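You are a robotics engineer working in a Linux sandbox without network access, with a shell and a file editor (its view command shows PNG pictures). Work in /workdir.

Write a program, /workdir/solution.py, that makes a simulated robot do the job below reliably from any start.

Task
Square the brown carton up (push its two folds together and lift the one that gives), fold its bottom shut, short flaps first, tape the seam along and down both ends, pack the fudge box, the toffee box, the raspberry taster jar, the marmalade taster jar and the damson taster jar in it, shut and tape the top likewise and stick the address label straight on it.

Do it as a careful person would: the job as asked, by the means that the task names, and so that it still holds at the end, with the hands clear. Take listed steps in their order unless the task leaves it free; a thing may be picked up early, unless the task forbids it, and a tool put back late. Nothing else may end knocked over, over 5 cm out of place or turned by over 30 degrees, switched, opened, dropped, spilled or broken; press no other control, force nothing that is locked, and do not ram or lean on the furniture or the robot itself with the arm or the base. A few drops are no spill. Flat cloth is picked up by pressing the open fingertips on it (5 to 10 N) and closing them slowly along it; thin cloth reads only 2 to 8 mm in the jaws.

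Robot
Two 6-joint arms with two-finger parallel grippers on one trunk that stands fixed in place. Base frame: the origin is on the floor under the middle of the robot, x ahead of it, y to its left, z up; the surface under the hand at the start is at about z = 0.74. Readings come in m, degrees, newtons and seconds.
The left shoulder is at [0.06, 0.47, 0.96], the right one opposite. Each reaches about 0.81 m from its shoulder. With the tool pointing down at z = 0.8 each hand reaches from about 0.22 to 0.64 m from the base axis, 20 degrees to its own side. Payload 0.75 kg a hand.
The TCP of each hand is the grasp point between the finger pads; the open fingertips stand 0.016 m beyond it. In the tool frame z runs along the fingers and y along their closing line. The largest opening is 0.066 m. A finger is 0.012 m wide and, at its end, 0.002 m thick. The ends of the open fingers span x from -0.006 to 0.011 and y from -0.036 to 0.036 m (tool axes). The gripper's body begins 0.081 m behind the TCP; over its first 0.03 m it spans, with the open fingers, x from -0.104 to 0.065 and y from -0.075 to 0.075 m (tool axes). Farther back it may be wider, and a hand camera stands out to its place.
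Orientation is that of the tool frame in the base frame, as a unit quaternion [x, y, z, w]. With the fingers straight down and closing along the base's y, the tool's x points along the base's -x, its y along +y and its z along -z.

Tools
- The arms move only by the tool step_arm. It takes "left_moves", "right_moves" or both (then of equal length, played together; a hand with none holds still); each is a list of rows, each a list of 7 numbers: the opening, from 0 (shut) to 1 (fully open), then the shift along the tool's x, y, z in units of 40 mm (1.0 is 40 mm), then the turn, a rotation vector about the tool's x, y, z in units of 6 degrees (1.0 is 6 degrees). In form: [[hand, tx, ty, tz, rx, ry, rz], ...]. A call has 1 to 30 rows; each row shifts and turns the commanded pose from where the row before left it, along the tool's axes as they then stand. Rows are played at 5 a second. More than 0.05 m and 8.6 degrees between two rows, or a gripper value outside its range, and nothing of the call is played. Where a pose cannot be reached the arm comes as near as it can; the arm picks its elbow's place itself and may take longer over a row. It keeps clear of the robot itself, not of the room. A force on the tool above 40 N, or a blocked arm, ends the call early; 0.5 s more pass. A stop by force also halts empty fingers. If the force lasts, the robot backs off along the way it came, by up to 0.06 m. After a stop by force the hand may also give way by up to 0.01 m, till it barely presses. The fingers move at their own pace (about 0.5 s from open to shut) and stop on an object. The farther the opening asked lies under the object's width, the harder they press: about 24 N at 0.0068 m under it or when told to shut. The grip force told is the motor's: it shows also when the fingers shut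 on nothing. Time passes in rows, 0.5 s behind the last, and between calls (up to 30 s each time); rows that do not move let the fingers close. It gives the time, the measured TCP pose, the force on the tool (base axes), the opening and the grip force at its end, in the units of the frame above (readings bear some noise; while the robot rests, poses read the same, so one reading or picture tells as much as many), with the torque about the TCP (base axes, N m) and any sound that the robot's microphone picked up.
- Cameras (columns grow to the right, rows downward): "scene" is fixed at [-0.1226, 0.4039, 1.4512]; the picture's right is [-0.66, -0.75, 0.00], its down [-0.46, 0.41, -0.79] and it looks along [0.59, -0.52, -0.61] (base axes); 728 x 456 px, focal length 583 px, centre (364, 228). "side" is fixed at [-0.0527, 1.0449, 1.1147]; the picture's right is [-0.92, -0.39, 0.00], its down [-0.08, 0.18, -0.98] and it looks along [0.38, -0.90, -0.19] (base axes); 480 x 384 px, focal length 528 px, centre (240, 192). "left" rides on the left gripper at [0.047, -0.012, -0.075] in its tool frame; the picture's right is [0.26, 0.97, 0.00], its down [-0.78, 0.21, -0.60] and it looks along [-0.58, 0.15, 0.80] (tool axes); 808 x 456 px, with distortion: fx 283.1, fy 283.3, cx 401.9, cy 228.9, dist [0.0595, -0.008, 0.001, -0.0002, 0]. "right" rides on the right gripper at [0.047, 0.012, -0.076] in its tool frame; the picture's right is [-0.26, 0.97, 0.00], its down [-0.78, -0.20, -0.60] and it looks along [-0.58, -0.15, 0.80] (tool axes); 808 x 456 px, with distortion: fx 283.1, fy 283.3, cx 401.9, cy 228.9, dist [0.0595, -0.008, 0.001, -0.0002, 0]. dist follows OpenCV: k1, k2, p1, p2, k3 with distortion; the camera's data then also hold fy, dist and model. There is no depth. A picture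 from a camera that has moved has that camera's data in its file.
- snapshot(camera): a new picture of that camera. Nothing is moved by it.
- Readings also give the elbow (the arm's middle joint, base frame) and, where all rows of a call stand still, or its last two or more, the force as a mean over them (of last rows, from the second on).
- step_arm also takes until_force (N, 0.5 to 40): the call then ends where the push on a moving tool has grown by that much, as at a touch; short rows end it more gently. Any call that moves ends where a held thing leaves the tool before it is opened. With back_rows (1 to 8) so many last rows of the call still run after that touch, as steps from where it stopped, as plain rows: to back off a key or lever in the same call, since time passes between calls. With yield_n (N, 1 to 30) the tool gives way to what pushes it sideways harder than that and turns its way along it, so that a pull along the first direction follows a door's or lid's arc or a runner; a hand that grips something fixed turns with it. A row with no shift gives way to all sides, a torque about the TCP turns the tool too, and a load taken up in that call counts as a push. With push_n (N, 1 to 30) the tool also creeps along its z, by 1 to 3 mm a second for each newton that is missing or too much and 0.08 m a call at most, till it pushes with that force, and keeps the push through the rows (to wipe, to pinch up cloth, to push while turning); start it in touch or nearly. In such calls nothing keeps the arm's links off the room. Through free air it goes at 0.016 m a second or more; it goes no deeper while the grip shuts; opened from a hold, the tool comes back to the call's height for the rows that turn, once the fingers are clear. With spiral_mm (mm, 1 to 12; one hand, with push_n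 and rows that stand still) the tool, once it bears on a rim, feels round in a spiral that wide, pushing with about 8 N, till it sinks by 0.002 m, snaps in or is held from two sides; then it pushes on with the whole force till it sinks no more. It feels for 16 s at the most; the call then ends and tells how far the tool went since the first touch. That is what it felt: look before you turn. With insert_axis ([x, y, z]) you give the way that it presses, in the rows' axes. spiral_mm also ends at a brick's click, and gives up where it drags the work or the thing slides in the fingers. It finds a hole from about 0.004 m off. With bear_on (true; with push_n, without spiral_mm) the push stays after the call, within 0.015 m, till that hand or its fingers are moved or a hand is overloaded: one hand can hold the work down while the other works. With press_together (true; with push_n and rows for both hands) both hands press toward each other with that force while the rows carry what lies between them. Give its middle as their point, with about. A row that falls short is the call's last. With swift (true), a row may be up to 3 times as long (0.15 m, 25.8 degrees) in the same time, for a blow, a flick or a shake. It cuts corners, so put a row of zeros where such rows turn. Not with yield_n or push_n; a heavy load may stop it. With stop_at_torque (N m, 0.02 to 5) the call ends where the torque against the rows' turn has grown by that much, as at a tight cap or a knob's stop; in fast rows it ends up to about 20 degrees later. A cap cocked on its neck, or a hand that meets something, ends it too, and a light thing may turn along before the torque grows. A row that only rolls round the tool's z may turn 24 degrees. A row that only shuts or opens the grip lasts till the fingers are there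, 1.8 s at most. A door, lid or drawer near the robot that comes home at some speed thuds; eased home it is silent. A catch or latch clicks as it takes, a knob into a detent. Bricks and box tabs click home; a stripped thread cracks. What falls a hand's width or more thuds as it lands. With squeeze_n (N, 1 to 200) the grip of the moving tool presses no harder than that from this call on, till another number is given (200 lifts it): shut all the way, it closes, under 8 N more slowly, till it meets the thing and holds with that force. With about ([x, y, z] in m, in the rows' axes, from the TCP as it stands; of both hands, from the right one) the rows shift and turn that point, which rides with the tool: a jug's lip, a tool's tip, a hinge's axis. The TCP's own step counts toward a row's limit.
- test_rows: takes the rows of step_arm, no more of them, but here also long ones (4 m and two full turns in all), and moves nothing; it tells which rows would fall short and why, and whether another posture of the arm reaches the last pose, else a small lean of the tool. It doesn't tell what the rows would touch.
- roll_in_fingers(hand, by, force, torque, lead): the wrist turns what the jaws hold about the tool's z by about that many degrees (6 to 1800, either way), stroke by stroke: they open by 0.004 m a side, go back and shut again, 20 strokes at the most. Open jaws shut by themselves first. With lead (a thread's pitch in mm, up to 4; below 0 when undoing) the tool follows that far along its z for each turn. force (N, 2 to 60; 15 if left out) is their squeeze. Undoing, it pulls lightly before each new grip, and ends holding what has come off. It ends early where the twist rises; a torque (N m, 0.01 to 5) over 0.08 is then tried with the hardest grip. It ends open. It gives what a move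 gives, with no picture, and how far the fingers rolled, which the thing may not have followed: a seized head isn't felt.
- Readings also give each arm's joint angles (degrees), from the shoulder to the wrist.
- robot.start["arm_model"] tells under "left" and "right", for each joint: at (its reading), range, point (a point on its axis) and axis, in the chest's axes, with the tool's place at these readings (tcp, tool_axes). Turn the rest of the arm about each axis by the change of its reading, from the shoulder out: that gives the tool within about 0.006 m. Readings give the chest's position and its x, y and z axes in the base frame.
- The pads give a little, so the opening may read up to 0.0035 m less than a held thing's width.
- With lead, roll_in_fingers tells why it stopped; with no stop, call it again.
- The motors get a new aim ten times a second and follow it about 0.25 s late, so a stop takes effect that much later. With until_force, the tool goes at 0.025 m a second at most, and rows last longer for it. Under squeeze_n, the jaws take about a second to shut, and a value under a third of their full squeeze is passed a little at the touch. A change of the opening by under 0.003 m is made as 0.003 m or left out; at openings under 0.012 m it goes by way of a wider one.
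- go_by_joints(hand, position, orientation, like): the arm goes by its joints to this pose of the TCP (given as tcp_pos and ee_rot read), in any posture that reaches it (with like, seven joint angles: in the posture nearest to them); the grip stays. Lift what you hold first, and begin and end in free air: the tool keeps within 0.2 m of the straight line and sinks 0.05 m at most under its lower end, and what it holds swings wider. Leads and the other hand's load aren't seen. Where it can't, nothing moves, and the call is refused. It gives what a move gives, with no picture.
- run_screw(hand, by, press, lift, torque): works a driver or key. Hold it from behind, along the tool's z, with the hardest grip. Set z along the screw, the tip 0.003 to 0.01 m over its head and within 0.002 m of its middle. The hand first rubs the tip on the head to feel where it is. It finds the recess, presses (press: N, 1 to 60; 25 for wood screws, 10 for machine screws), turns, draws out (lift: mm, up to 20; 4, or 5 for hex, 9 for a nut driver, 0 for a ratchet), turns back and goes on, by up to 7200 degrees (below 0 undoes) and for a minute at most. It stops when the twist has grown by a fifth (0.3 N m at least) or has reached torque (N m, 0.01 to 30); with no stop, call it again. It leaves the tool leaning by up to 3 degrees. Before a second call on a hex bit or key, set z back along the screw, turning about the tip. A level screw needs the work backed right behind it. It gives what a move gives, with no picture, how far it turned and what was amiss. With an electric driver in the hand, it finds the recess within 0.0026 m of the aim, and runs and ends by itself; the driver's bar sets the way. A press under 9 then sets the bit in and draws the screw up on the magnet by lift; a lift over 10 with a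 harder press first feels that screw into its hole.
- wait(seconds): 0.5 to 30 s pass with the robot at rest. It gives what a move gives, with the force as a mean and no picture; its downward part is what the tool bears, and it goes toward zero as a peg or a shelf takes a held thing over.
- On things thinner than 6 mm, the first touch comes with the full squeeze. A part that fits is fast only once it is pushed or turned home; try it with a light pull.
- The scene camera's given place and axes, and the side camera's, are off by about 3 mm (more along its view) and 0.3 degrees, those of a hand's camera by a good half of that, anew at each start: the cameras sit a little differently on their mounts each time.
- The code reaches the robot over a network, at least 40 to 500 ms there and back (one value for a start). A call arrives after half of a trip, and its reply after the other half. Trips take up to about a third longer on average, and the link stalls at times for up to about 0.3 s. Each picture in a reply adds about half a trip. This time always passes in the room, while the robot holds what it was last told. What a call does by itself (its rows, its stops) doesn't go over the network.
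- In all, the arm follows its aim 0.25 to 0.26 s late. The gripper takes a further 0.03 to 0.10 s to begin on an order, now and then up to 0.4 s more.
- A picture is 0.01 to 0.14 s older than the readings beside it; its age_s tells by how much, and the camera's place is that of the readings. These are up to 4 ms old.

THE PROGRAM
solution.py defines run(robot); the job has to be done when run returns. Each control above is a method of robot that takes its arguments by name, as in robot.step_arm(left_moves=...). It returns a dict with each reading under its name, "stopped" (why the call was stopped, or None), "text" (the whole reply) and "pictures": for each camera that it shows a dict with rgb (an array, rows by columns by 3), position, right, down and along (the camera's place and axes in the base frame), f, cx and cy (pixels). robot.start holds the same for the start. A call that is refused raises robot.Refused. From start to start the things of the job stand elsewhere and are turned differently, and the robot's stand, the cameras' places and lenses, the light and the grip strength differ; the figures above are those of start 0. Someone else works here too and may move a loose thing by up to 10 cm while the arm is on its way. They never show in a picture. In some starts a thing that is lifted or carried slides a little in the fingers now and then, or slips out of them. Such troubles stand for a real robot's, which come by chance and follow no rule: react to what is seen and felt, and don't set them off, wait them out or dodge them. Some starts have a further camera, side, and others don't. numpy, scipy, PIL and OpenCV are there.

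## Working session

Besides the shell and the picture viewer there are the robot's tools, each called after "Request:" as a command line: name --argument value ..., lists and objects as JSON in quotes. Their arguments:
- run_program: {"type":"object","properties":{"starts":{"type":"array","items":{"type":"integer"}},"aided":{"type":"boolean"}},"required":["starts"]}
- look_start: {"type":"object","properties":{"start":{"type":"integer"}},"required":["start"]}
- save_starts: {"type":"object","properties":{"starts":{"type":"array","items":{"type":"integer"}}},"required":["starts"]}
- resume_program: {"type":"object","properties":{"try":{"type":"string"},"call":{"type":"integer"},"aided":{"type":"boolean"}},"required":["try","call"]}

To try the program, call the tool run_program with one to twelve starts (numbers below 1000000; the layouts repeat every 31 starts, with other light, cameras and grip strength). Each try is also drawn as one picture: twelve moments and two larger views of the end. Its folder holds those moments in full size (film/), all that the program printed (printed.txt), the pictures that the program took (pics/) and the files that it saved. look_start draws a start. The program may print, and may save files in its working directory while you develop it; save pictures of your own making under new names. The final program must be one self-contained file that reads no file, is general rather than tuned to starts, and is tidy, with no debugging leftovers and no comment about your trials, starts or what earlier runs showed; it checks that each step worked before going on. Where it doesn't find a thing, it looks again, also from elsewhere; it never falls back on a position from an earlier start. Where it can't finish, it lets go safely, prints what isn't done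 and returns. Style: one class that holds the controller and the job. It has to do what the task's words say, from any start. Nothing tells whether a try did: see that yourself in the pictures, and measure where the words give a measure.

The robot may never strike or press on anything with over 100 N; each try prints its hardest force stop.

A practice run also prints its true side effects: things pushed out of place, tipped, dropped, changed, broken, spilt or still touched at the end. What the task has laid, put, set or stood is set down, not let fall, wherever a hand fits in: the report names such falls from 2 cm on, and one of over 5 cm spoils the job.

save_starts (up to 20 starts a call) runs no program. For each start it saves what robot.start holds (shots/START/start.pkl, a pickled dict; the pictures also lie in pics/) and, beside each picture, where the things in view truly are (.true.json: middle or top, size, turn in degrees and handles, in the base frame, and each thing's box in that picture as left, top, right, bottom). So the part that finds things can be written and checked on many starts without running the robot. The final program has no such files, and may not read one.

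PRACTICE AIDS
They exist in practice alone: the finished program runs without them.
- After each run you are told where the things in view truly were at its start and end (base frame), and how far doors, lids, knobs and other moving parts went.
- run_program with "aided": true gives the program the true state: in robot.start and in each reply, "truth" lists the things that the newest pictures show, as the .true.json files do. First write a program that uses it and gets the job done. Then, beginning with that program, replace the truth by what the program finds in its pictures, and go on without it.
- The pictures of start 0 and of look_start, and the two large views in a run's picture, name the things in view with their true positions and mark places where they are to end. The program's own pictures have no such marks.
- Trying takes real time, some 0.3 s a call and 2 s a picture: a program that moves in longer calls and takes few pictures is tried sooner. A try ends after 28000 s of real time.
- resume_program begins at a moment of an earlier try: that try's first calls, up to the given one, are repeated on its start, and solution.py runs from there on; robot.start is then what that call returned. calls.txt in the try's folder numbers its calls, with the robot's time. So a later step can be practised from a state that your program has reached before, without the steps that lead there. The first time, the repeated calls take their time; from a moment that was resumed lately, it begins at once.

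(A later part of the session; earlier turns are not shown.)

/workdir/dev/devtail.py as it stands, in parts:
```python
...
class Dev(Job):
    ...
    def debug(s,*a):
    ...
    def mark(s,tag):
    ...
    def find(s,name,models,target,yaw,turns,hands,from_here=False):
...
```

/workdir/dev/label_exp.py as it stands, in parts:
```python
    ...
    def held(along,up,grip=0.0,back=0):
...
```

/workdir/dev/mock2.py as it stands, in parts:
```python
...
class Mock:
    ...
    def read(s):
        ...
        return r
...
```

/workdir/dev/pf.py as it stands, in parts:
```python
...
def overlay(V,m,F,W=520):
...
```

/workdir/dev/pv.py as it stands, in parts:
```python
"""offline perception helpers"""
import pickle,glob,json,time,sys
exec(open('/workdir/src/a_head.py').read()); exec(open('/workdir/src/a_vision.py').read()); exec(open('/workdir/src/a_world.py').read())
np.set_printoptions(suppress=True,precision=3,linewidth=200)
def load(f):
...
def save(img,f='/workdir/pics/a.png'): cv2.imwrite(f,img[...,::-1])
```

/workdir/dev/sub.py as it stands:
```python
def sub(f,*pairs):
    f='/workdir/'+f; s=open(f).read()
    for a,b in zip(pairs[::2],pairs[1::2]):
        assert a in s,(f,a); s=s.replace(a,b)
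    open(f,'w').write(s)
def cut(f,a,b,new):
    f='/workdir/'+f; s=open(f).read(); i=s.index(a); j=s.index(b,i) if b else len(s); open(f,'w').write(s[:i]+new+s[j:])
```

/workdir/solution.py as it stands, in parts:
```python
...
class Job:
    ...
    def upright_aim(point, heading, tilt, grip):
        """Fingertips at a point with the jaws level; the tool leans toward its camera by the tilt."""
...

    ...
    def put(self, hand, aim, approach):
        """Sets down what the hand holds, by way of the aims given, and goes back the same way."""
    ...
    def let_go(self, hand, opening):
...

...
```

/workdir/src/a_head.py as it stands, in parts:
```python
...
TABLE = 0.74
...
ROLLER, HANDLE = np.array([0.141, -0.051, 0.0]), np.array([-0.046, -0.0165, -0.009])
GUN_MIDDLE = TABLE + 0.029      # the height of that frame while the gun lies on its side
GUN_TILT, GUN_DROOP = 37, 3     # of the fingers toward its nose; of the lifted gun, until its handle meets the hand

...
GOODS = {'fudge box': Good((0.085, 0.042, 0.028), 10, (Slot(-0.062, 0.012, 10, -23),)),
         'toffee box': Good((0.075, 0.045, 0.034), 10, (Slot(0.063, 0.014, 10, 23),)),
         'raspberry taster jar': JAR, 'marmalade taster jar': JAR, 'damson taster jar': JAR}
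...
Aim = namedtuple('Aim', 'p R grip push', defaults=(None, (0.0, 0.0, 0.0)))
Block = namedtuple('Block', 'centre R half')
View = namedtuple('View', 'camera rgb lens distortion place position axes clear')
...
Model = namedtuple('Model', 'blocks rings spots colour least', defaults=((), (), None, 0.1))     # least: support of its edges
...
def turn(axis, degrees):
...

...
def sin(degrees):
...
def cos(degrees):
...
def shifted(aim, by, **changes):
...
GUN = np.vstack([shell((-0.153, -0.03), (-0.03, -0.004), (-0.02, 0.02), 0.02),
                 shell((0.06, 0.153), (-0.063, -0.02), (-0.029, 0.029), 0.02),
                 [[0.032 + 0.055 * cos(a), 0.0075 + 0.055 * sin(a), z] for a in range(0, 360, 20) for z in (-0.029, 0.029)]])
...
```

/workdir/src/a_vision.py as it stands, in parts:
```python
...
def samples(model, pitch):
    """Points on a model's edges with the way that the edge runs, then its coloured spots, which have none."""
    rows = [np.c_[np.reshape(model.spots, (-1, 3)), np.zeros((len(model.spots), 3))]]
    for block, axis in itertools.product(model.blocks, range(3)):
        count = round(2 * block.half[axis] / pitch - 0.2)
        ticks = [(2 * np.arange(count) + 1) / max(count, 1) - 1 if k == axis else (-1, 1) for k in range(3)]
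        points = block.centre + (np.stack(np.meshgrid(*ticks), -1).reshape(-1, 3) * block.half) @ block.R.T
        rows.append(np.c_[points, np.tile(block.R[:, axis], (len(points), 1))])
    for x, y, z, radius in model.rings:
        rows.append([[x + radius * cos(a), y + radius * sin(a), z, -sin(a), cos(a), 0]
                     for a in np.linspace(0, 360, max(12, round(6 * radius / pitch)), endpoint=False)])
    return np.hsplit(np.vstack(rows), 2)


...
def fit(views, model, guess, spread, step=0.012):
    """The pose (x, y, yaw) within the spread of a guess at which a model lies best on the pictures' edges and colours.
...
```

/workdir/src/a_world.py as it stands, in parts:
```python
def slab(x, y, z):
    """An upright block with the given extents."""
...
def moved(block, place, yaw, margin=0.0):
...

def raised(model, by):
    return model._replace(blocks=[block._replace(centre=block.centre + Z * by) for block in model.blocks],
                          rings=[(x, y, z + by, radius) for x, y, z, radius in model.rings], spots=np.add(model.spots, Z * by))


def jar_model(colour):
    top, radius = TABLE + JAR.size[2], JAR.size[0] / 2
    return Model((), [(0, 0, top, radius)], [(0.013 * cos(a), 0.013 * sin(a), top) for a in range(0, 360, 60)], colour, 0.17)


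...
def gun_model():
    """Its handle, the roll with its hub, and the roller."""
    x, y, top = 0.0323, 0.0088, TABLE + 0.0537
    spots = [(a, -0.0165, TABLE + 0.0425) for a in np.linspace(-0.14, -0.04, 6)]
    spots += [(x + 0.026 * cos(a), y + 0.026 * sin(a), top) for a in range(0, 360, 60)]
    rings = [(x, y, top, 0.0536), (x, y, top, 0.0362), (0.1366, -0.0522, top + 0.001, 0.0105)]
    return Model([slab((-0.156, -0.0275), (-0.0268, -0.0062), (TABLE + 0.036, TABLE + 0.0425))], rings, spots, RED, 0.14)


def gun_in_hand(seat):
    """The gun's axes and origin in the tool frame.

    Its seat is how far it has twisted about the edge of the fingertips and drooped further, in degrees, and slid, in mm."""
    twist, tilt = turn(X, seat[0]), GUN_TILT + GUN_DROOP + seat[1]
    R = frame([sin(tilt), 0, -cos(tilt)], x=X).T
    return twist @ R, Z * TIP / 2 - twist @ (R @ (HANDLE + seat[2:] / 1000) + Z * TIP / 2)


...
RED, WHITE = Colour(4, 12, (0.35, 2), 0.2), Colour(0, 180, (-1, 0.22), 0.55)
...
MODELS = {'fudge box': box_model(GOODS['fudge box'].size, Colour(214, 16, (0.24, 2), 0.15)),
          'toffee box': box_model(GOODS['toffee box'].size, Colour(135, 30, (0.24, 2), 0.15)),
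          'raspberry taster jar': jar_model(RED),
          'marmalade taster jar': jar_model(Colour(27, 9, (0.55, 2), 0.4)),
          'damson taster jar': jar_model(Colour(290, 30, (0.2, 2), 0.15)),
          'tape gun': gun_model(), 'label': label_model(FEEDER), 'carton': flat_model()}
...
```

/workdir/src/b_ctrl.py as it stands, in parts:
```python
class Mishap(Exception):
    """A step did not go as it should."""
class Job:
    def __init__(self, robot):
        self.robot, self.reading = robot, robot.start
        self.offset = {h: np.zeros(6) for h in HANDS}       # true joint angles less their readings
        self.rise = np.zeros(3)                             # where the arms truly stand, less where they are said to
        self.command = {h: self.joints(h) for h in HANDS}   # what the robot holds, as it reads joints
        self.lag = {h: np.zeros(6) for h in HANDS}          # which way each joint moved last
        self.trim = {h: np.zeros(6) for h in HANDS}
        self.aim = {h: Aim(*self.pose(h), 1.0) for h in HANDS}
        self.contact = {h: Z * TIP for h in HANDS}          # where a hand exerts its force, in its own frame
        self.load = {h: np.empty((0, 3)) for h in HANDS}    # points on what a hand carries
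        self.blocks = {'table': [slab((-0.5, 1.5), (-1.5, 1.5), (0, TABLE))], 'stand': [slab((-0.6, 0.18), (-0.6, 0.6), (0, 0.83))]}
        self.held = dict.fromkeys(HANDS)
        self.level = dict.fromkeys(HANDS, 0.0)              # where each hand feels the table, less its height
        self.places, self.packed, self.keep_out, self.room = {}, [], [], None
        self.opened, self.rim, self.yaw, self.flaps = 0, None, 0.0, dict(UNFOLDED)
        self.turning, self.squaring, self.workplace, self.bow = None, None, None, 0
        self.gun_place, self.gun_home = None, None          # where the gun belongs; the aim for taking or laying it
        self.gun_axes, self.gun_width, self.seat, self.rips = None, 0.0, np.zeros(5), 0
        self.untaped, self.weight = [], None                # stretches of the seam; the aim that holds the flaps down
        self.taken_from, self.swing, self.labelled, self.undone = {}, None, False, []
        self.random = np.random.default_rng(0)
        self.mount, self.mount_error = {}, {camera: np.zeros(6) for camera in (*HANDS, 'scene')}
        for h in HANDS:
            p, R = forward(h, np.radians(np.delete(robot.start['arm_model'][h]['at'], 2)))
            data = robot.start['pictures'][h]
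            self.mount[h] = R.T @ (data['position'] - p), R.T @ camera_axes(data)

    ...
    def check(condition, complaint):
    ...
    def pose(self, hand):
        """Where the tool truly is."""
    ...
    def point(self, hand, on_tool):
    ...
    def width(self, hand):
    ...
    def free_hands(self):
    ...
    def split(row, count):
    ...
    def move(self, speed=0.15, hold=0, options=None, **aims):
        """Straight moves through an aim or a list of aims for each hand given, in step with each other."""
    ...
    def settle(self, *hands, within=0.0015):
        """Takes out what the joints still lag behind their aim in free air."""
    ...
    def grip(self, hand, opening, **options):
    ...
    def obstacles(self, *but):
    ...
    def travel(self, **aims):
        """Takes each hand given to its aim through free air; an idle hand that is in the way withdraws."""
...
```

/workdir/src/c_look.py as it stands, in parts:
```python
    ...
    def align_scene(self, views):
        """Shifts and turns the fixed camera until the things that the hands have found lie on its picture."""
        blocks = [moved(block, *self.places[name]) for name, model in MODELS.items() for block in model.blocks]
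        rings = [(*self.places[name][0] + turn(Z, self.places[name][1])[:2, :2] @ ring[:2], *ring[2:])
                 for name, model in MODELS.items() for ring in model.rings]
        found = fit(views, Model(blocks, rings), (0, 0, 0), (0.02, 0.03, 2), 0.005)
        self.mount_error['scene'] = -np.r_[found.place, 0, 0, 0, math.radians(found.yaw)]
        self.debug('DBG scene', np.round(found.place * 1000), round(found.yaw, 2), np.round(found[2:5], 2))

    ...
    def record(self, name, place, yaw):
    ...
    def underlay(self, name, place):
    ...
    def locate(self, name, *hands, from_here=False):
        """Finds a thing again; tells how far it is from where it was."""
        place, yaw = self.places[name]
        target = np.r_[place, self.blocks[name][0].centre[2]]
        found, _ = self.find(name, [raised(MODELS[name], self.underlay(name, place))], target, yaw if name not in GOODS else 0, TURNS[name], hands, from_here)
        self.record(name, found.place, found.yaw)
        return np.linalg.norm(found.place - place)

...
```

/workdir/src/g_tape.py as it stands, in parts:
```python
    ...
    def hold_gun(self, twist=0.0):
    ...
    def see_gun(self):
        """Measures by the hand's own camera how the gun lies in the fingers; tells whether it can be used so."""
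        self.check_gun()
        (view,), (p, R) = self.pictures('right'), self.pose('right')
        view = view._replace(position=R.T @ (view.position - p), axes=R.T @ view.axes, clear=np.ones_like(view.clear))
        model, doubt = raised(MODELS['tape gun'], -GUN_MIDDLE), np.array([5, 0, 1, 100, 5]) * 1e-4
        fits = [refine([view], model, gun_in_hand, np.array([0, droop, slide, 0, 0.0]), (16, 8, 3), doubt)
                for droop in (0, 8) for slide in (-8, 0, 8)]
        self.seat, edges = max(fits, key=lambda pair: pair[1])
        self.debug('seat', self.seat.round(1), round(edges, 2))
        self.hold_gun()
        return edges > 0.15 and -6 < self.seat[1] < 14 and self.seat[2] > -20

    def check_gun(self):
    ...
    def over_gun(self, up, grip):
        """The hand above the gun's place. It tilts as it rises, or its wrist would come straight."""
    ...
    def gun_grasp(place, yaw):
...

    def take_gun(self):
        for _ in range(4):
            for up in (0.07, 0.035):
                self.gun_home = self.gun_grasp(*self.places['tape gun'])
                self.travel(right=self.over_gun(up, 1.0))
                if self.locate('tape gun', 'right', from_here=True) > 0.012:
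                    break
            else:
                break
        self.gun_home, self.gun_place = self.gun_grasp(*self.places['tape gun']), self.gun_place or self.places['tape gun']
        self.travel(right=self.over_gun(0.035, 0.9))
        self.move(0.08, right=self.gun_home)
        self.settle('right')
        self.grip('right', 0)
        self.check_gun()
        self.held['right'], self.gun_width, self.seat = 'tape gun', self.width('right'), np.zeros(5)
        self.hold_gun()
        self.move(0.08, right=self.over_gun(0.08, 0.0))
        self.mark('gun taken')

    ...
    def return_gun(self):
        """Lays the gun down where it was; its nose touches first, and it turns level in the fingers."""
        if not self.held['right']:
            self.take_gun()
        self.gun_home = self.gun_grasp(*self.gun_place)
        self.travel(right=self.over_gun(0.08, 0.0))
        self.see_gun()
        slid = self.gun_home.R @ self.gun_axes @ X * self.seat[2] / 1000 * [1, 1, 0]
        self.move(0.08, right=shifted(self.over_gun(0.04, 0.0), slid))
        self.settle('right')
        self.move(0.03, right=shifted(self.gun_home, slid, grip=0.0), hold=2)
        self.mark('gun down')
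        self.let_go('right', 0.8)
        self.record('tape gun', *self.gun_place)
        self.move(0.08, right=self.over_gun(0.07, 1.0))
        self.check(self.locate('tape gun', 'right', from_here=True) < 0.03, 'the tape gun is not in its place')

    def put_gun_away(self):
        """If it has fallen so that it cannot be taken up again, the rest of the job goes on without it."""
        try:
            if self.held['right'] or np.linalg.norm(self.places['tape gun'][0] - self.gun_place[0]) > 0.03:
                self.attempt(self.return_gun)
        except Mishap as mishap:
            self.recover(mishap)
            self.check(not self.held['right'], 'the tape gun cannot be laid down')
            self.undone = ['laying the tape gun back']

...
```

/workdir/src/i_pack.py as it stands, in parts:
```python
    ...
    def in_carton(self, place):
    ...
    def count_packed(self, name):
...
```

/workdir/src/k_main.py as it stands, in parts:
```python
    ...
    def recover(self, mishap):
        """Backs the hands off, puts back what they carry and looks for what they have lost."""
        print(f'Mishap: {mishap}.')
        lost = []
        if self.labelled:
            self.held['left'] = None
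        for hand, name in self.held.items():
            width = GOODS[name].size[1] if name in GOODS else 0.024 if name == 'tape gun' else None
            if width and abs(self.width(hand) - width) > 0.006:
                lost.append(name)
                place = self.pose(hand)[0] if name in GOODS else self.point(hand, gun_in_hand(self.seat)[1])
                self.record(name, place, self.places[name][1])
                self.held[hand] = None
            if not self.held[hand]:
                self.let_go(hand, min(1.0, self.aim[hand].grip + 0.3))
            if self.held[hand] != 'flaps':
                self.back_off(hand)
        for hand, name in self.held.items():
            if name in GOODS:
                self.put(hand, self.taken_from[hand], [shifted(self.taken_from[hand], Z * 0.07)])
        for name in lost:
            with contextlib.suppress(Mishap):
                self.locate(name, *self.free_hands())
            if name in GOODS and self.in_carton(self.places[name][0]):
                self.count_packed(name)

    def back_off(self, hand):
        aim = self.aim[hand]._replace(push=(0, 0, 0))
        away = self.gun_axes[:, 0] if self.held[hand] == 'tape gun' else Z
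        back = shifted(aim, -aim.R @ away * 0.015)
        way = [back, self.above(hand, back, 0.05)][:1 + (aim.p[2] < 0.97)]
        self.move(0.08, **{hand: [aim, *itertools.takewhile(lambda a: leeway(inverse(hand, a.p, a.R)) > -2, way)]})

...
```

```bash
cd /workdir; cat src/d_goods.py; cat dev/pf.py
```

```text
    # ---------------------------------------------------------------- picking things up and setting them down

    @staticmethod
    def upright_aim(point, heading, tilt, grip):
        """Fingertips at a point with the jaws level; the tool leans toward its camera by the tilt."""
        R = turn(Z, heading) @ frame(-Z, x=-X) @ turn(Y, -tilt)
        return Aim(point - R @ [0.003, 0, TIP], R, grip)

    @staticmethod
    def finger_aim(hand, point, least=0, push=(0, 0, 0), grip=0.0, aside=0):
        """Fingertips at a point, the tool leaning toward its shoulder by the least tilt, or as the reach needs.

        Leant any further, the pads would not touch."""
        out = turn(Z, aside) @ unit((point - shoulder(hand)) * [1, 1, 0])
        frames = [frame(out * sin(tilt) - Z * cos(tilt), x=-out - Z) for tilt in np.arange(least, 43, 3)]
        aims = [Aim(point - R @ [0.008 if R[2, 0] < 0.02 else -0.003, 0, TIP], R, grip, push) for R in frames]
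        return max(aims, key=lambda a: min(leeway(inverse(hand, a.p, a.R)), 12))

    @staticmethod
    def above(hand, aim, up):
        """Higher up, and leant toward the hand's shoulder as far as the reach needs."""
        axis = np.cross(Z, aim.p - shoulder(hand))
        aims = (shifted(aim, Z * up, R=turn(axis, -tilt) @ aim.R) for tilt in range(0, 40, 2))
        return next((a for a in aims if leeway(inverse(hand, a.p, a.R)) >= 4), shifted(aim, Z * up))

    @staticmethod
    def hover(aim):
        """Drawn back from an aim so that the hand's camera sees the place between the open fingers."""
        return shifted(aim, Z * 0.03 - aim.R[:, 2] * 0.045, grip=1.0)

    def ease(self, hand, aims, blocks, margin=0.002):
        """How comfortably a hand takes the aims among the blocks, up to 1; below zero it cannot."""
        qs = [inverse(hand, aim.p, aim.R) for aim in aims]
        slack = min(map(leeway, qs))
        if slack < 2:
            return -1.0
        return min(slack / 15, 1.0, *((self.clearance(hand, q, aim.grip, blocks) - margin) / 0.012 for q, aim in zip(qs, aims)))

    def grip_point(self, name, place):
        return np.r_[place, TABLE + self.underlay(name, place) + GOODS[name].size[2] - HOLD]

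    def grasp(self, hand, name, place, yaw, tilts, blocks=None):
        """The easiest way for a hand to hold a thing that stands there."""
        good, now, options = GOODS[name], self.aim[hand].R, []
        for tilt, heading in itertools.product(tilts, range(-180, 180, 15) if good is JAR else (yaw, yaw + 180)):
            aim = self.upright_aim(self.grip_point(name, place), heading, tilt, 1.0)
            ease = self.ease(hand, [aim, shifted(aim, Z * 0.035), shifted(aim, Z * 0.07), self.hover(aim)], blocks or self.obstacles('table', name))
            options.append(Grasp(ease - 0.02 * np.linalg.norm(log(now.T @ aim.R)) - abs(tilt) / 400, hand, aim, heading, tilt))
        return max(options, key=lambda option: option.ease)

    def slot(self, name):
        return GOODS[name].slots[sum(GOODS[other] is GOODS[name] for other in self.packed)]

    def packing_grasp(self, name, place, yaw):
        """The easiest grasp with which a thing can go from there into the open carton."""
        blocks = self.obstacles('table', name)
        if self.keep_out:
            blocks += [moved(block, PACKING, 0, 0.008) for block in carton_model(UPRIGHT, FLARED).blocks]
        return max((self.grasp(h, name, place, yaw, [self.slot(name).tilt], blocks) for h in HANDS), key=lambda grasp: grasp.ease)

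    @staticmethod
    def gap_at(name, places, yaw, blocks):
        """How far a thing at each of the places would be from the nearest block."""
        good = GOODS[name]
        ends = np.outer(np.linspace(-0.5, 0.5, 3), turn(Z, yaw)[:, 0]) * (good.size[0] - good.size[1])
        points = np.c_[places, np.full(len(places), TABLE + 0.005)][:, None] + ends
        return gap(points.reshape(-1, 3), blocks).reshape(-1, 3).min(1) - good.size[1] * (0.5 if good is JAR else 0.62)

    def in_the_way(self, name):
        place, yaw = self.places[name]
        return bool(self.keep_out) and self.gap_at(name, place[None], yaw, self.keep_out)[0] < -0.004

    def spots(self, name, hand, yaw, margin):
        """Places for a thing near the hand, on bare table or on the flat carton, the handiest first."""
        spots = GRID[::2, ::2][self.room[::2, ::2] > GOODS[name].size[0] / 2 + 0.02][:, :2]
        reach = np.linalg.norm(spots - shoulder(hand)[:2], axis=1)
        good = (self.gap_at(name, spots, yaw, self.blocks['carton']) > margin) | self.on_flat(spots, 0.06)
        good &= (self.gap_at(name, spots, yaw, self.obstacles('table', 'carton', name)) > margin) & (reach < 0.72) & (reach > 0.24)
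        cost = np.linalg.norm(spots - self.places[name][0], axis=1) + np.maximum(reach - 0.45, 0) * 1.5
        return spots[good][np.argsort(cost[good])]

    def worth(self, name, place, yaw):
        """4 where a thing can wait to be packed, 3 where the left hand, which has more room, can take it,
        2 where the right hand can, and 1 where that can at least touch it."""
        off = not self.keep_out or self.gap_at(name, place[None], yaw, self.keep_out)[0] > 0.008
        if off and self.packing_grasp(name, place, yaw).ease > 0.45:
            return 4
        near = np.linalg.norm(place - shoulder('right')[:2]) < 0.68
        return next((worth for worth, h in zip((3, 2), HANDS) if self.grasp(h, name, place, yaw, TILTS).ease > 0.35), int(near))

    def close_in(self, name, hand, tilt):
        """Looks at a thing from above, then from just over it; gives the aim for taking it, unless it has been moved."""
        grasp = self.grasp(hand, name, *self.places[name], [tilt])
        self.check(grasp.ease > 0, f'the {name} cannot be taken where it is')
        aim = grasp.aim
        for near in (False, True):
            self.travel(**{hand: self.hover(aim)})
            if near:
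                self.move(0.1, **{hand: shifted(aim, Z * 0.03)})
                self.settle(hand, within=0.003)
            if self.locate(name, hand, from_here=True) > (0.008 if near else 0.015):
                return None
            place, yaw = self.places[name]
            askew = 0 if GOODS[name] is JAR else (yaw - grasp.heading + 90) % 180 - 90
            aim = self.upright_aim(self.grip_point(name, place), grasp.heading + askew, tilt, 1.0)
        return aim

    def pick(self, name, hand, tilt):
        aim = next(filter(None, (self.close_in(name, hand, tilt) for _ in range(4))), None)
        self.check(aim, f'the {name} does not stay where it is')
        if np.linalg.norm(self.aim[hand].p - aim.p) > 0.05:
            self.travel(**{hand: self.hover(aim)})
        self.move(0.06, **{hand: shifted(aim, Z * 0.022)})
        self.move(0.06, **{hand: aim})
        self.settle(hand, within=0.002)
        self.follow({hand: [aim._replace(grip=0.0)] * 6}, squeeze_n=GOODS[name].squeeze)
        self.check_hold(hand, name)
        self.load[hand] = (surface(self.blocks[name][0]) - aim.p) @ aim.R
        self.held[hand], self.taken_from[hand] = name, aim._replace(grip=0.0)
        self.move(0.1, **{hand: shifted(self.aim[hand], Z * 0.07)})
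        self.check_hold(hand, name)
        self.mark('picked')

    def check_hold(self, hand, name):
        self.check(abs(self.width(hand) - GOODS[name].size[1]) < 0.006, f'the {name} is not in the fingers')

    def put(self, hand, aim, approach):
        """Sets down what the hand holds, by way of the aims given, and goes back the same way."""
        self.travel(**{hand: approach[0]})
        self.settle(hand, within=0.003)
        self.check_hold(hand, self.held[hand])
        self.move(0.08, **{hand: [*approach[1:], shifted(aim, Z * 0.012)]})
        self.settle(hand, within=0.002)
        self.move(0.04, hold=1, **{hand: aim})
        self.check_hold(hand, self.held[hand])
        self.mark('set')
        opening = min(1.0, self.width(hand) / SPAN + 0.17)
        self.let_go(hand, opening)
        self.move(0.1, **{hand: [a._replace(grip=opening) for a in (shifted(aim, -aim.R[:, 2] * 0.02), *approach[::-1])]})

    def let_go(self, hand, opening):
        self.grip(hand, opening, squeeze_n=200)
        self.held[hand], self.load[hand], self.contact[hand] = None, np.empty((0, 3)), Z * TIP

    def carry(self, name, worth):
        """Takes a thing to a spot of that worth; tells whether there was a way to."""
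        for hand in HANDS:
            ease, _, _, _, tilt = self.grasp(hand, name, *self.places[name], TILTS)
            for yaw in (0, 45, 90, -45)[:(ease > 0.1) * (1 if GOODS[name] is JAR else 4)]:
                spots = self.spots(name, hand, yaw, 0.03 if worth == 4 else 0.015)
                if worth == 4 and self.keep_out:
                    spots = spots[self.gap_at(name, spots, yaw, self.keep_out) > 0.008]
                for spot in spots[:40 if worth == 4 else None]:
                    down = self.grasp(hand, name, spot, yaw, [tilt])
                    if down.ease > 0.4 and self.worth(name, spot, yaw) >= worth:
                        self.pick(name, hand, tilt)
                        self.put(hand, down.aim._replace(grip=0.0), [shifted(down.aim, Z * 0.07, grip=0.0)])
                        self.record(name, spot, yaw)
                        return True
        return False

    def drag_aims(self, name, hand, goal):
        """The easiest way for a fingertip on a box to take it to the goal: its ease and its aims.

        It presses near the trailing side, or the box would tip."""
        (start, yaw), (length, width, height) = self.places[name], GOODS[name].size
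        axes = turn(Z, yaw)[:2, :2]
        (along, across), steps = unit(goal - start) @ axes, np.linspace(0, 1, 2 + int(np.linalg.norm(goal - start) / 0.03))
        touches = [start + axes @ [end * np.sign(along) * (length / 2 - 0.017), across * (0.01 - width / 2)] for end in (0, 1)]
        ways = [[self.finger_aim(hand, np.r_[touch + (goal - start) * t, TABLE + height], tilt, aside=aside) for t in steps]
                for touch in touches for tilt, aside in ((0, 0), (24, 0), (39, 0), (39, 20), (39, -20))]
        return max(((min(0.6, self.ease(hand, [self.hover(aims[0]), *aims], self.obstacles('table', name), 0.01)), aims) for aims in ways),
                   key=lambda option: option[0])

    def drag(self, name, worth):
        """Draws a box to a spot of that worth under a fingertip; tells whether there was a way to."""
        (place, yaw), blocks = self.places[name], self.obstacles('table', name)
        if GOODS[name] is JAR or self.on_flat(place):
            return False
        options = [(np.linalg.norm(spot - place), h, spot) for h in HANDS for spot in self.spots(name, h, yaw, 0.008)]
        for far, hand, spot in sorted(options, key=lambda option: option[0]):
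            gaps = self.gap_at(name, np.linspace(place, spot, 12), yaw, blocks)
            if (0.015 < far < 0.25 and gaps[2:].min() > min(-0.002, gaps[0])
                    and self.worth(name, spot, yaw) >= worth and self.drag_aims(name, hand, spot)[0] > 0):
                break
        else:
            return False
        self.travel(**{hand: self.hover(self.drag_aims(name, hand, spot)[1][0])})
        if self.locate(name, hand, from_here=True) < 0.01:
            aims, pull = self.drag_aims(name, hand, spot)[1], np.r_[unit(spot - place) * 3.5, -5]
            self.travel(**{hand: shifted(aims[0], Z * 0.03)})
            self.settle(hand, within=0.003)
            self.move(0.05, **{hand: [aims[0], aims[0]._replace(push=-Z * 5)]})
            self.debug('DBG drag', np.round(self.behind(hand) * 1000))
            self.check(self.behind(hand)[2] < 0.008, f'the fingertip has missed the {name}')
            self.move(0.05, **{hand: [*(aim._replace(push=pull) for aim in aims), aims[-1]]})
            self.debug('DBG drag', np.round(self.behind(hand) * 1000))
            self.move(**{hand: [shifted(aims[-1], Z * 0.02), self.hover(aims[-1])]})
            self.record(name, spot, yaw)
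            self.locate(name, hand, from_here=True)
        return True

    def arrange(self, amiss):
        """Moves things until none is amiss, or none of those that are can be moved."""
        for _ in range(16):
            names = sorted(filter(amiss, self.unpacked()), key=lambda name: self.places[name][0][0] - self.places[name][0][1])
            now = {name: min(3, self.worth(name, *self.places[name])) for name in names}
            try:
                if not any(shift(name, worth) for worth in (4, 3, 2, 1) for shift in (self.carry, self.drag) for name in names if worth > now[name]):
                    return
            except Mishap as mishap:
                self.recover(mishap)

    def unpacked(self):
        return [name for name in GOODS if name not in self.packed]

    def hard_to_pack(self, name):
        return self.in_the_way(name) or self.packing_grasp(name, *self.places[name]).ease < 0.25
"""refit a saved find: pf.py [-d] files"""
exec(open('/workdir/dev/pv.py').read())
def thaw(v):
    if isinstance(v,tuple) and len(v)==3 and isinstance(v[0],str) and v[0]=='@': return globals()[v[1]](*[thaw(x) for x in v[2]])
    if isinstance(v,list): return [thaw(x) for x in v]
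    return v
def overlay(V,m,F,W=520):
    out=[]
    for v in V:
        P,w=samples(m,0.008); P0=P; P=placed(P,np.array([[*F.place,math.radians(F.yaw)]]))[0]
        ok=in_sight(P0,spin(2,-math.radians(F.yaw))@(v.position-[*F.place,0]),m.blocks); px,d=project(v,P)
        im=(v.rgb*(0.6+0.4*v.clear[...,None])).astype(np.uint8)
        for p in px[ok&(d>0.03)]: cv2.circle(im,tuple(int(x) for x in p),1,(0,255,255),-1)
        out.append(cv2.resize(im,(W,int(W*456/808)),interpolation=cv2.INTER_AREA))
    return np.hstack(out)
def truepose(d):
    T,n,k,sh=d['truth'],d['name'],d['kind'],d['shift']
    if k=='standing':
        t=T.get('brown carton inside'); return t and (np.array(t['top'][:2])+sh,t['yaw']%180-90)
    t=T.get({'tape gun':'red tape gun','label':'address label','carton':'brown carton'}.get(n,n))
    if not t: return None
    c,y=np.array(t['centre'][:2])+sh,t['yaw']
    if n in('label','carton'): y=y%180-90
    return (c-turn(Z,y)[:2,1]*0.075 if k=='flat' else c),y
if __name__=='__main__':
    rows=[]
    for f in [a for a in sys.argv[1:] if a[0]!='-']:
        d=pickle.load(open(f,'rb')); V=[View(*v) for v in d['views']]; m=thaw(d['model']); t,y,tu=d['guess']
        F=fit(V,m,(*t[:2],y),(0.11,0.11,tu)); tr=truepose(d)
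        print(f[-28:],d['name'],d['kind'],F.place,round(F.yaw,1),np.round(F[2:5],2),tr and ((F.place-tr[0])*1000).round(),tr and round(F.yaw-tr[1],1),[np.round(fit([v],m,(*F.place,F.yaw),(0,0,0),0)[2:5:2],2) for v in V])
        if '-d' in sys.argv: rows.append(overlay(V,m,F))
    if rows: w=max(r.shape[1] for r in rows); save(np.vstack([np.pad(r,((0,0),(0,w-r.shape[1]),(0,0))) for r in rows]))
```

```bash
cd /workdir; git add -A src >/dev/null 2>&1; git commit -qm "081 final" 2>/dev/null; python3 - <<'E'
exec(open('dev/sub.py').read())
sub('src/a_head.py',
"""GUN_TILT, GUN_DROOP = 37, 3 ""","""ROLL = np.array([0.0323, 0.0088, 0.0])
GUN_EDGES = ((-7, -0.046), (21, 0.049))     # the lines along which it can stand on edge: their way, and distance from its middle
GUN_TILT, GUN_DROOP = 37, 3 """)
sub('src/a_vision.py',
"""    for x, y, z, radius in model.rings:
        rows.append([[x + radius * cos(a), y + radius * sin(a), z, -sin(a), cos(a), 0]
""","""    for centre, R, (radius, _, _) in model.rings:
        rows.append([[*centre + R @ [cos(a), sin(a), 0] * radius, *R @ [-sin(a), cos(a), 0]]
""")
cut('src/a_world.py','def raised(','def jar_model(','''def ring(x, y, z, radius):
    return Block(np.array([x, y, z]), np.eye(3), np.array([radius, radius, 0]))


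def posed(model, shift, R=np.eye(3)):
    blocks, rings = ([Block(R @ part.centre + shift, R @ part.R, part.half) for part in parts] for parts in model[:2])
    return model._replace(blocks=blocks, rings=rings, spots=np.reshape(model.spots, (-1, 3)) @ R.T + shift)


''')
sub('src/a_world.py',"[(0, 0, top, radius)]","[ring(0, 0, top, radius)]",
"x, y, top = 0.0323, 0.0088, TABLE + 0.0537","(x, y, _), top = ROLL, TABLE + 0.0537",
"rings = [(x, y, top, 0.0536), (x, y, top, 0.0362), (0.1366, -0.0522, top + 0.001, 0.0105)]",
"rings = [ring(x, y, top, 0.0536), ring(x, y, top, 0.0362), ring(0.1366, -0.0522, top + 0.001, 0.0105)]",
"def gun_in_hand(seat):",'''def gun_rolled(edge, degrees):
    """The gun's axes and origin when it is rolled from its side toward one of its edges."""
    way, distance = edge
    R, pivot = turn([cos(way), sin(way), 0], -np.sign(distance) * degrees), turn(Z, way) @ [0, distance, TABLE - GUN_MIDDLE]
    return R, pivot - R @ pivot + Z * GUN_MIDDLE


def edgeways_model(edge):
    """The gun standing on edge: its handle, both faces of its roll, and the roller."""
    (R, origin), (x, y, _) = gun_rolled(edge, 90), ROLL
    spots = [(a, -0.0165 - 0.0105 * np.sign(edge[1]), z) for a in np.linspace(-0.14, -0.04, 6) for z in (-0.016, 0.003)]
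    blocks = [slab((-0.156, -0.0275), (-0.0268, -0.0062), (-0.026, 0.0135)), slab((0.129, 0.144), (-0.06, -0.045), (-0.025, 0.025))]
    return posed(Model(blocks, [ring(x, y, z, 0.0536) for z in (-0.0245, 0.0247)], spots, RED, 0.1), origin * Z, R)


def gun_in_hand(seat):''')
sub('src/c_look.py',
"""        blocks = [moved(block, *self.places[name]) for name, model in MODELS.items() for block in model.blocks]
        rings = [(*self.places[name][0] + turn(Z, self.places[name][1])[:2, :2] @ ring[:2], *ring[2:])
                 for name, model in MODELS.items() for ring in model.rings]
""","""        blocks = [moved(block, *self.places[name]) for name, model in MODELS.items() for block in model.blocks]
        rings = [moved(circle, *self.places[name]) for name, model in MODELS.items() for circle in model.rings]
""","[raised(MODELS[name], self.underlay(name, place))]","[posed(MODELS[name], Z * self.underlay(name, place))]")
sub('src/g_tape.py',"raised(MODELS['tape gun'], -GUN_MIDDLE)","posed(MODELS['tape gun'], -Z * GUN_MIDDLE)")
E
grep -n "ring\b" src/*.py | grep -v "ring(" | head; cat dev/pv.py
cat > dev/edge1.py <<'E'
exec(open('/workdir/dev/pf.py').read().split("if __name__")[0])
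import time
rows=[]
for f in [a for a in sys.argv[1:] if a[0]!='-']:
    d=pickle.load(open(f,'rb')); V=[View(*v) for v in d['views']]; t=d['truth'].get('red tape gun'); print(f[-28:],t and (np.round(t['centre'],3),round(t['yaw']),t['tilt']))
    c=t['centre'] if t else d['guess'][0]
    Fs=[]
    for m in [MODELS['tape gun']]+[edgeways_model(e) for e in GUN_EDGES]:
        t0=time.time(); F=fit(V,m,(c[0]+0.03,c[1]-0.02,0),(0.11,0.11,180)); Fs.append(F); print('  ',F.place.round(3),round(F.yaw,1),np.round(F[2:5],2),round(time.time()-t0,1))
    F=max(Fs,key=lambda F:2*F.edges+F.tint)
    if '-d' in sys.argv: rows.append(overlay(V,F.model,F,700))
if rows: w=max(r.shape[1] for r in rows); save(np.vstack([np.pad(r,((0,0),(0,w-r.shape[1]),(0,0))) for r in rows]))
E
export OMP_NUM_THREADS=1 OPENBLAS_NUM_THREADS=1; python3 dev/edge1.py -d runs/078_start110/find0956.views runs/078_start110/find0776.views
```

```text
src/b_ctrl.py:22:        self.turning, self.squaring, self.workplace, self.bow = None, None, None, 0
src/c_look.py:171:    def view_aims(self, hands, target, bearing, distance):
src/c_look.py:178:                look = turn(Z, bearing + aside) @ out * cos(slope) - Z * sin(slope)
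src/c_look.py:191:        for bearing in (None,) * from_here + (0, 40, -40):
src/c_look.py:192:            if bearing is not None:
src/c_look.py:193:                aims = self.view_aims(hands, target, bearing, 0.3 if name in GOODS else 0.34)
src/c_look.py:197:            views, reach = self.pictures(*hands, 'scene'), 0.11 if not bearing else 0.22
src/e_carton.py:2:    # ---------------------------------------------------------------- squaring the carton up
src/e_carton.py:8:            self.squaring = self.turning - [0, WIDTH / 2]
src/e_carton.py:9:            poses = self.fold_aims(2, apart=0.014, flat=(self.squaring, 0)), self.clamp_aims(np.r_[self.turning, TUBE_GRIP], 0, 90, apart=0.03)
"""offline perception helpers"""
import pickle,glob,json,time,sys
exec(open('/workdir/src/a_head.py').read()); exec(open('/workdir/src/a_vision.py').read()); exec(open('/workdir/src/a_world.py').read())
np.set_printoptions(suppress=True,precision=3,linewidth=200)
def load(f):
    d=pickle.load(open(f,'rb')); return [View(*v) for v in d['views']],d['truth']
def ortho(v,x,y,z,pitch):
    xs,ys=np.arange(x[1],x[0],-pitch),np.arange(y[1],y[0],-pitch); P=np.stack([*np.meshgrid(xs,ys,indexing='ij'),np.full((len(xs),len(ys)),z)],-1)
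    px,d=project(v,P); px=px.astype(np.float32); return cv2.remap(v.rgb,px,None,cv2.INTER_LINEAR),(cv2.remap(v.clear,px,None,cv2.INTER_NEAREST)>0)&(d>0.02)
def save(img,f='/workdir/pics/a.png'): cv2.imwrite(f,img[...,::-1])
/078_start110/find0956.views (array([ 0.369, -0.385,  0.789]), -19, 90)
   [ 0.375 -0.376] -21.5 [0.06 0.69 2.19] 0.6
   [ 0.37  -0.397] -9.4 [0.06 0.98 2.15] 0.7
   [ 0.373 -0.384] -40.8 [0.22 0.99 1.89] 0.7
/078_start110/find0776.views (array([ 0.443, -0.347,  0.769]), 9, 0)
   [ 0.446 -0.347] 9.7 [0.28 0.99 0.97] 0.4
   [ 0.444 -0.349] 28.7 [0.12 0.78 0.94] 0.5
   [ 0.433 -0.398] -153.7 [0.1  0.99 0.6 ] 0.5
```

View /workdir/pics/a.png

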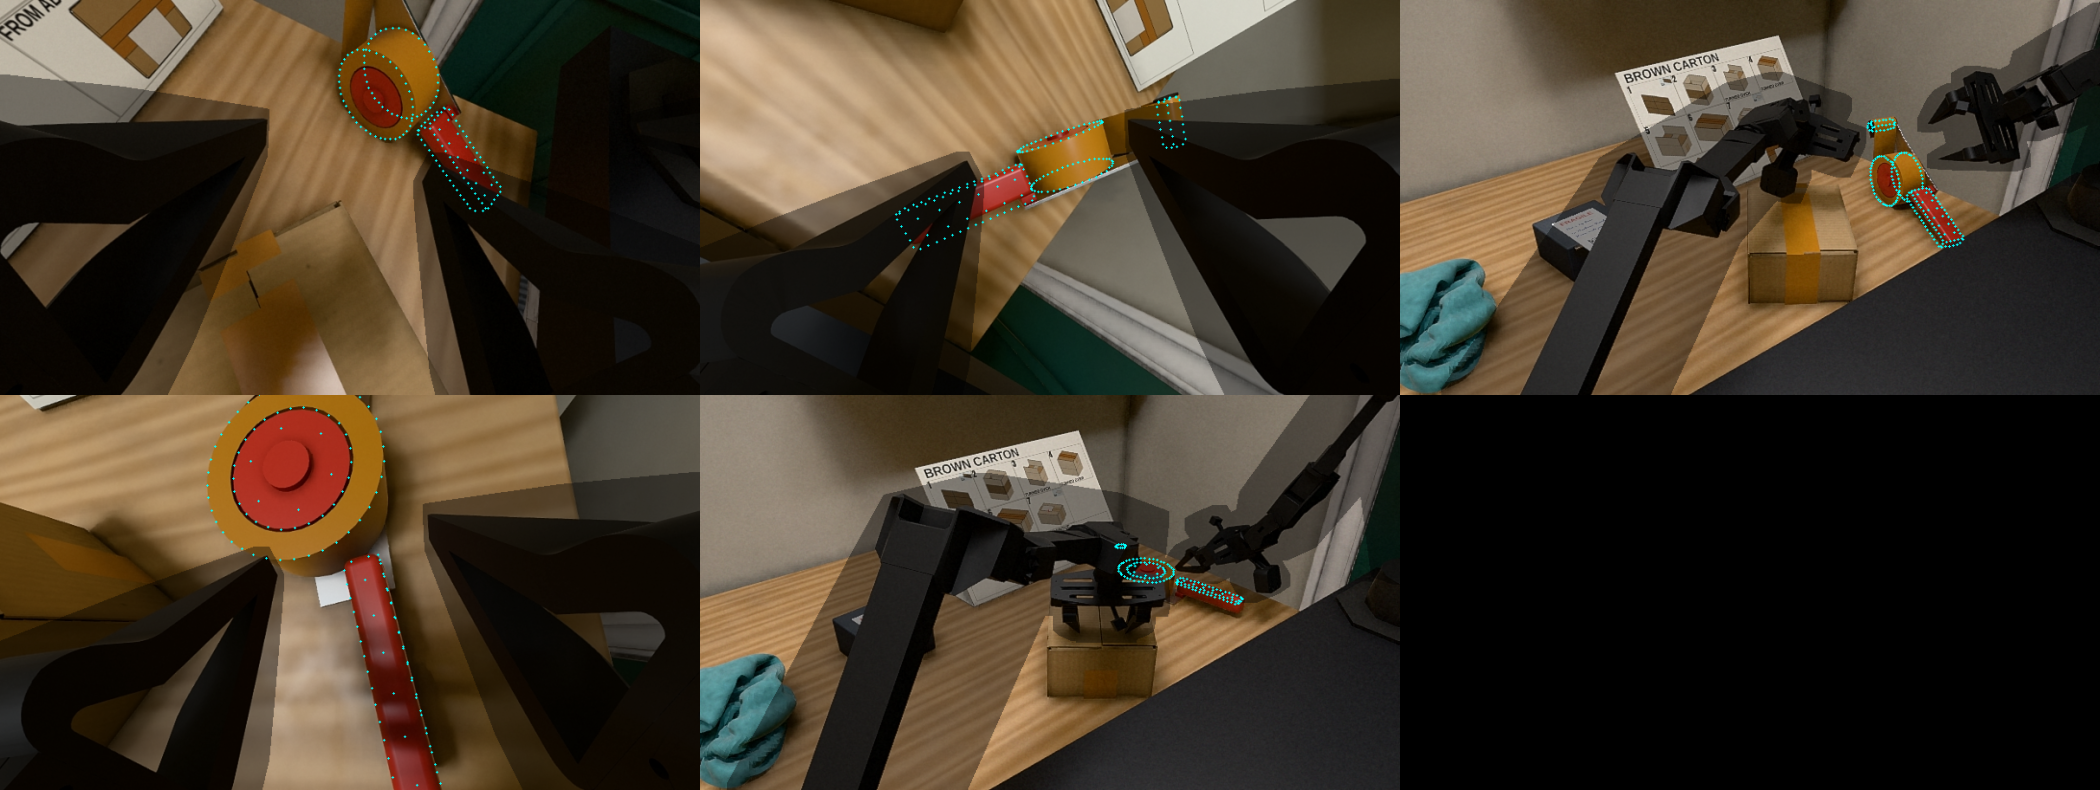

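```bash
cd /workdir; python3 - <<'E'
exec(open('dev/sub.py').read())
sub('src/a_world.py',"spots, RED, 0.1), origin * Z, R)","spots, RED, 0.13), origin * Z, R)")
sub('src/b_ctrl.py',"""        self.gun_axes, self.gun_width,""","""        self.gun_out, self.gun_fallen = False, False        # whether it has yet to be laid back, and to be looked for
        self.gun_axes, self.gun_width,""")
sub('src/g_tape.py',
"""    def take_gun(self):
        for _ in range(4):
""",'''    def roll_grasp(self, edge, place, yaw):
        """The easiest way to take the gun by its roll where it stands on edge, and to lean it over at its own place."""
        (R, origin), (leant, foot), home = gun_rolled(edge, 90), gun_rolled(edge, 45), turn(Z, self.gun_place[1])
        R, origin, options = turn(Z, yaw) @ R, np.r_[place, origin[2]], []
        swing, foot = home @ leant @ R.T, np.r_[self.gun_place[0], 0.005] + home @ foot
        nose = Block(origin + R @ ROLLER, R, np.array([0.015, 0.015, 0.03]))
        for tilt, heading in itertools.product(range(-36, 49, 12), (0, 180)):
            aim = self.upright_aim(origin + R @ ROLL + Z * 0.018, yaw + edge[0] + heading, tilt, 1.0)
            down = Aim(foot + swing @ (aim.p - origin), swing @ aim.R, 0.0)
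            ease = min(self.ease('right', [aim, shifted(aim, Z * 0.07)], [*self.obstacles('table', 'tape gun'), nose]),
                       self.ease('right', [down, shifted(down, Z * 0.05)], self.obstacles('tape gun')))
            options.append((ease - abs(tilt) / 200, aim, down, (origin + GUN @ R.T - aim.p) @ aim.R))
        return max(options, key=lambda option: option[0])

    def lay_gun_over(self, edge, found):
        """Leant past its balance, the gun tips onto its side as the fingers leave it."""
        for near in (False, True):
            if near:
                found, _ = self.find('tape gun', [found.model], np.r_[found.place, GUN_MIDDLE], found.yaw, 10, ['right'], from_here=True)
            self.blocks['tape gun'] = [moved(slab((-0.15, 0.15), (-0.03, 0.03), (TABLE, TABLE + 0.11)), found.place, found.yaw + edge[0])]
            ease, aim, down, load = self.roll_grasp(edge, found.place, found.yaw)
            self.debug('roll grasp', round(ease, 2), np.round(aim.R[:, 2], 2))
            self.check(ease > -0.3, 'the tape gun cannot be taken where it has fallen')
            self.travel(right=shifted(aim, Z * 0.055))
            self.settle('right')
        self.move(0.05, right=aim)
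        self.grip('right', 0)
        self.mark('roll taken')
        self.check(0.044 < self.width('right') < 0.061, 'the roll of tape is not in the fingers')
        self.held['right'], self.load['right'] = 'tape gun', load
        self.move(0.06, right=shifted(aim, Z * 0.05, grip=0.0))
        self.travel(right=shifted(down, Z * 0.05))
        self.move(0.04, hold=1, right=down)
        self.mark('leant')
        self.let_go('right', 1.0)
        self.move(0.06, right=shifted(down, -down.R[:, 2] * 0.07, grip=1.0))
        self.record('tape gun', *self.gun_place)
        self.mark('tipped')

    def seek_gun(self):
        """Finds the fallen gun, and sees to it that it lies on its side."""
        models = [MODELS['tape gun'], *map(edgeways_model, GUN_EDGES)]
        for _ in range(3):
            found, _ = self.find('tape gun', models, np.r_[self.places['tape gun'][0], GUN_MIDDLE], 0, 180, self.free_hands())
            self.record('tape gun', found.place, found.yaw)
            if found.model is models[0]:
                ease = self.ease('right', [self.gun_grasp(found.place, found.yaw)], self.obstacles('table', 'tape gun'))
                self.check(ease > -0.5, 'the tape gun cannot be taken where it has fallen')
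                self.gun_fallen = False
                return
            self.lay_gun_over(GUN_EDGES[found.model is models[2]], found)
        raise Mishap('the tape gun does not stay on its side')

    def take_gun(self):
        if self.gun_fallen:
            self.seek_gun()
        for _ in range(4):
""".rstrip()
'''.replace('\n""".rstrip()\n','\n'),
"""        self.hold_gun()
        self.move(0.08, right=self.over_gun(0.08, 0.0))
        self.mark('gun taken')""","""        self.gun_out = True
        self.hold_gun()
        self.move(0.08, right=self.over_gun(0.08, 0.0))
        self.mark('gun taken')""",
"""'the tape gun is not in its place')
""","""'the tape gun is not in its place')
        self.gun_out = False
""",
"""            if self.held['right'] or np.linalg.norm(self.places['tape gun'][0] - self.gun_place[0]) > 0.03:
""","""            if self.gun_out:
""")
cut('src/k_main.py',"        for hand, name in self.held.items():\n            width","    def back_off",'''        for hand, name in self.held.items():
            if name in GOODS and abs(self.width(hand) - GOODS[name].size[1]) > 0.006:
                lost.append(name)
                self.record(name, self.pose(hand)[0], self.places[name][1])
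                self.held[hand] = None
            if name == 'tape gun' and abs(self.width(hand) - 0.024) > 0.006:
                self.record(name, self.point(hand, self.load[hand].mean(0)), self.places[name][1])
                self.held[hand], self.gun_fallen = None, True
            if not self.held[hand]:
                self.let_go(hand, min(1.0, self.aim[hand].grip + 0.3))
            if self.held[hand] != 'flaps':
                self.back_off(hand)
        for hand, name in self.held.items():
            if name in GOODS:
                self.put(hand, self.taken_from[hand], [shifted(self.taken_from[hand], Z * 0.07)])
        for name in lost:
            with contextlib.suppress(Mishap):
                self.locate(name, *self.free_hands())
            if self.in_carton(self.places[name][0]):
                self.count_packed(name)

''')
E
git diff src/g_tape.py | tail -50; cat dev/mock2.py | head -60
```

```text
"""kinematic dry run of solution.py"""
import sys,os,pickle,runpy,glob,json,io,contextlib; sys.path.insert(0,'/workdir/dev')
import numpy as np
G=runpy.run_path('/workdir/solution.py'); fw,inv,exp,HANDS=G['forward'],G['inverse'],G['exp'],G['HANDS']
class Mock:
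    mock=True
    class Refused(Exception): pass
    def __init__(s,i):
        s.start=pickle.load(open(f'/workdir/shots/{i}/start.pkl','rb')); s.t=0; s.n=0; s.i=i; s.near={}
        s.T=[t for f in glob.glob(f'/workdir/shots/{i}/pics/*.true.json') for t in json.load(open(f))['things']]; s.start['truth']=s.T
        s.q={h:np.radians(np.delete(s.start[h+'_joint angles'],2)) for h in HANDS}; s.w={h:0.0659 for h in HANDS}
    def set(s,q,aim): s.q=dict(q); s.T=[]
    def read(s):
        r={'stopped':None,'text':'','time':round(s.t,1),'truth':s.T,'pictures':{}}
        for h in HANDS: r.update({h+'_wrist_force':[0,0,0],h+'_moment':[0,0,0],h+'_width':s.w[h],h+'_gripper_force':0,h+'_joint angles':list(np.insert(np.degrees(s.q[h]),2,0))})
        return r
    def step_arm(s,**kw):
        s.n+=1
        for h in HANDS:
            rows=kw.get(h+'_moves') or []; assert len(rows)<=30
            for row in rows:
                p,R=fw(h,s.q[h]); t=np.array(row[1:4])*0.04; w=np.radians(row[4:7])*6
                assert np.linalg.norm(t)<=0.05 and np.degrees(np.linalg.norm(w))<=8.6 and 0<=row[0]<=1,('row too long',row)
                q=inv(h,p+R@t,R@exp(w))
                if G['leeway'](q)<-2: s.near.setdefault((s.job.stage,s.job.tag,h[0],'LIMIT'),-1)
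                elif np.abs(q-s.q[h]).max()>0.5: s.near.setdefault((s.job.stage,s.job.tag,h[0],'JUMP'),-1)
                if q is not None: s.q[h]=q
                if q is not None and q[2]<0.85 and os.environ.get('ELB'): k=(s.job.stage,s.job.tag[:7],h[0],'e'); s.near[k]=min(s.near.get(k,99),round(np.degrees(q[2])))
                s.w[h]=row[0]*0.0659
        j=s.job; aq={h:inv(h,*j.aim[h][:2]) for h in HANDS}
        if all(q is not None for q in aq.values()):
            def near(h,n,d):
                if d<0.002: k=(j.stage,j.tag,h[0],n[:6]); s.near[k]=min(s.near.get(k,1),round(d*1000))
            near('both','arms',j.apart('left',aq['left'],aq['right'])+0.02)
            for h in HANDS:
                for n,b in j.blocks.items():
                    if n not in('table','carton','leaflet',*j.held.values()) and np.linalg.norm(b[0].centre[:2]-j.aim[h].p[:2])>(0.04 if n in G['GOODS'] else 0) and not(n=='label' and j.stage==9) and not (n=='tape gun' and j.stage in(4,8)): near(h,n,j.clearance(h,aq[h],j.aim[h].grip,b))
        s.t+=0.7+0.2*max(len(kw.get(h+'_moves') or []) for h in HANDS); return s.read()
    def wait(s,seconds): return s.read()
    def snapshot(s,camera): return {'pictures':{camera:s.start['pictures'].get(camera)},'truth':s.T,'text':'','stopped':None}
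os.chdir('/tmp'); verbose=sys.argv[1]=='-v'
for i in map(int,sys.argv[1+verbose:]):
    buf=io.StringIO(); m=Mock(i)
    with contextlib.redirect_stdout(buf): G['run'](m)
    L=buf.getvalue().split('\n')
    if verbose: print('\n'.join(L))
    print(i,L[-2][:60],round(m.t),'s',*[l.split(' ',2)[2] for l in L if any(k in l for k in('dragged','WARN','DBG','swing'))],'carries',sum('carried' in l for l in L),*[f"{k[0]}/{k[1]}/{k[2]}/{k[3]}{v}" for k,v in m.near.items()],flush=True)bash: git: command not found
```

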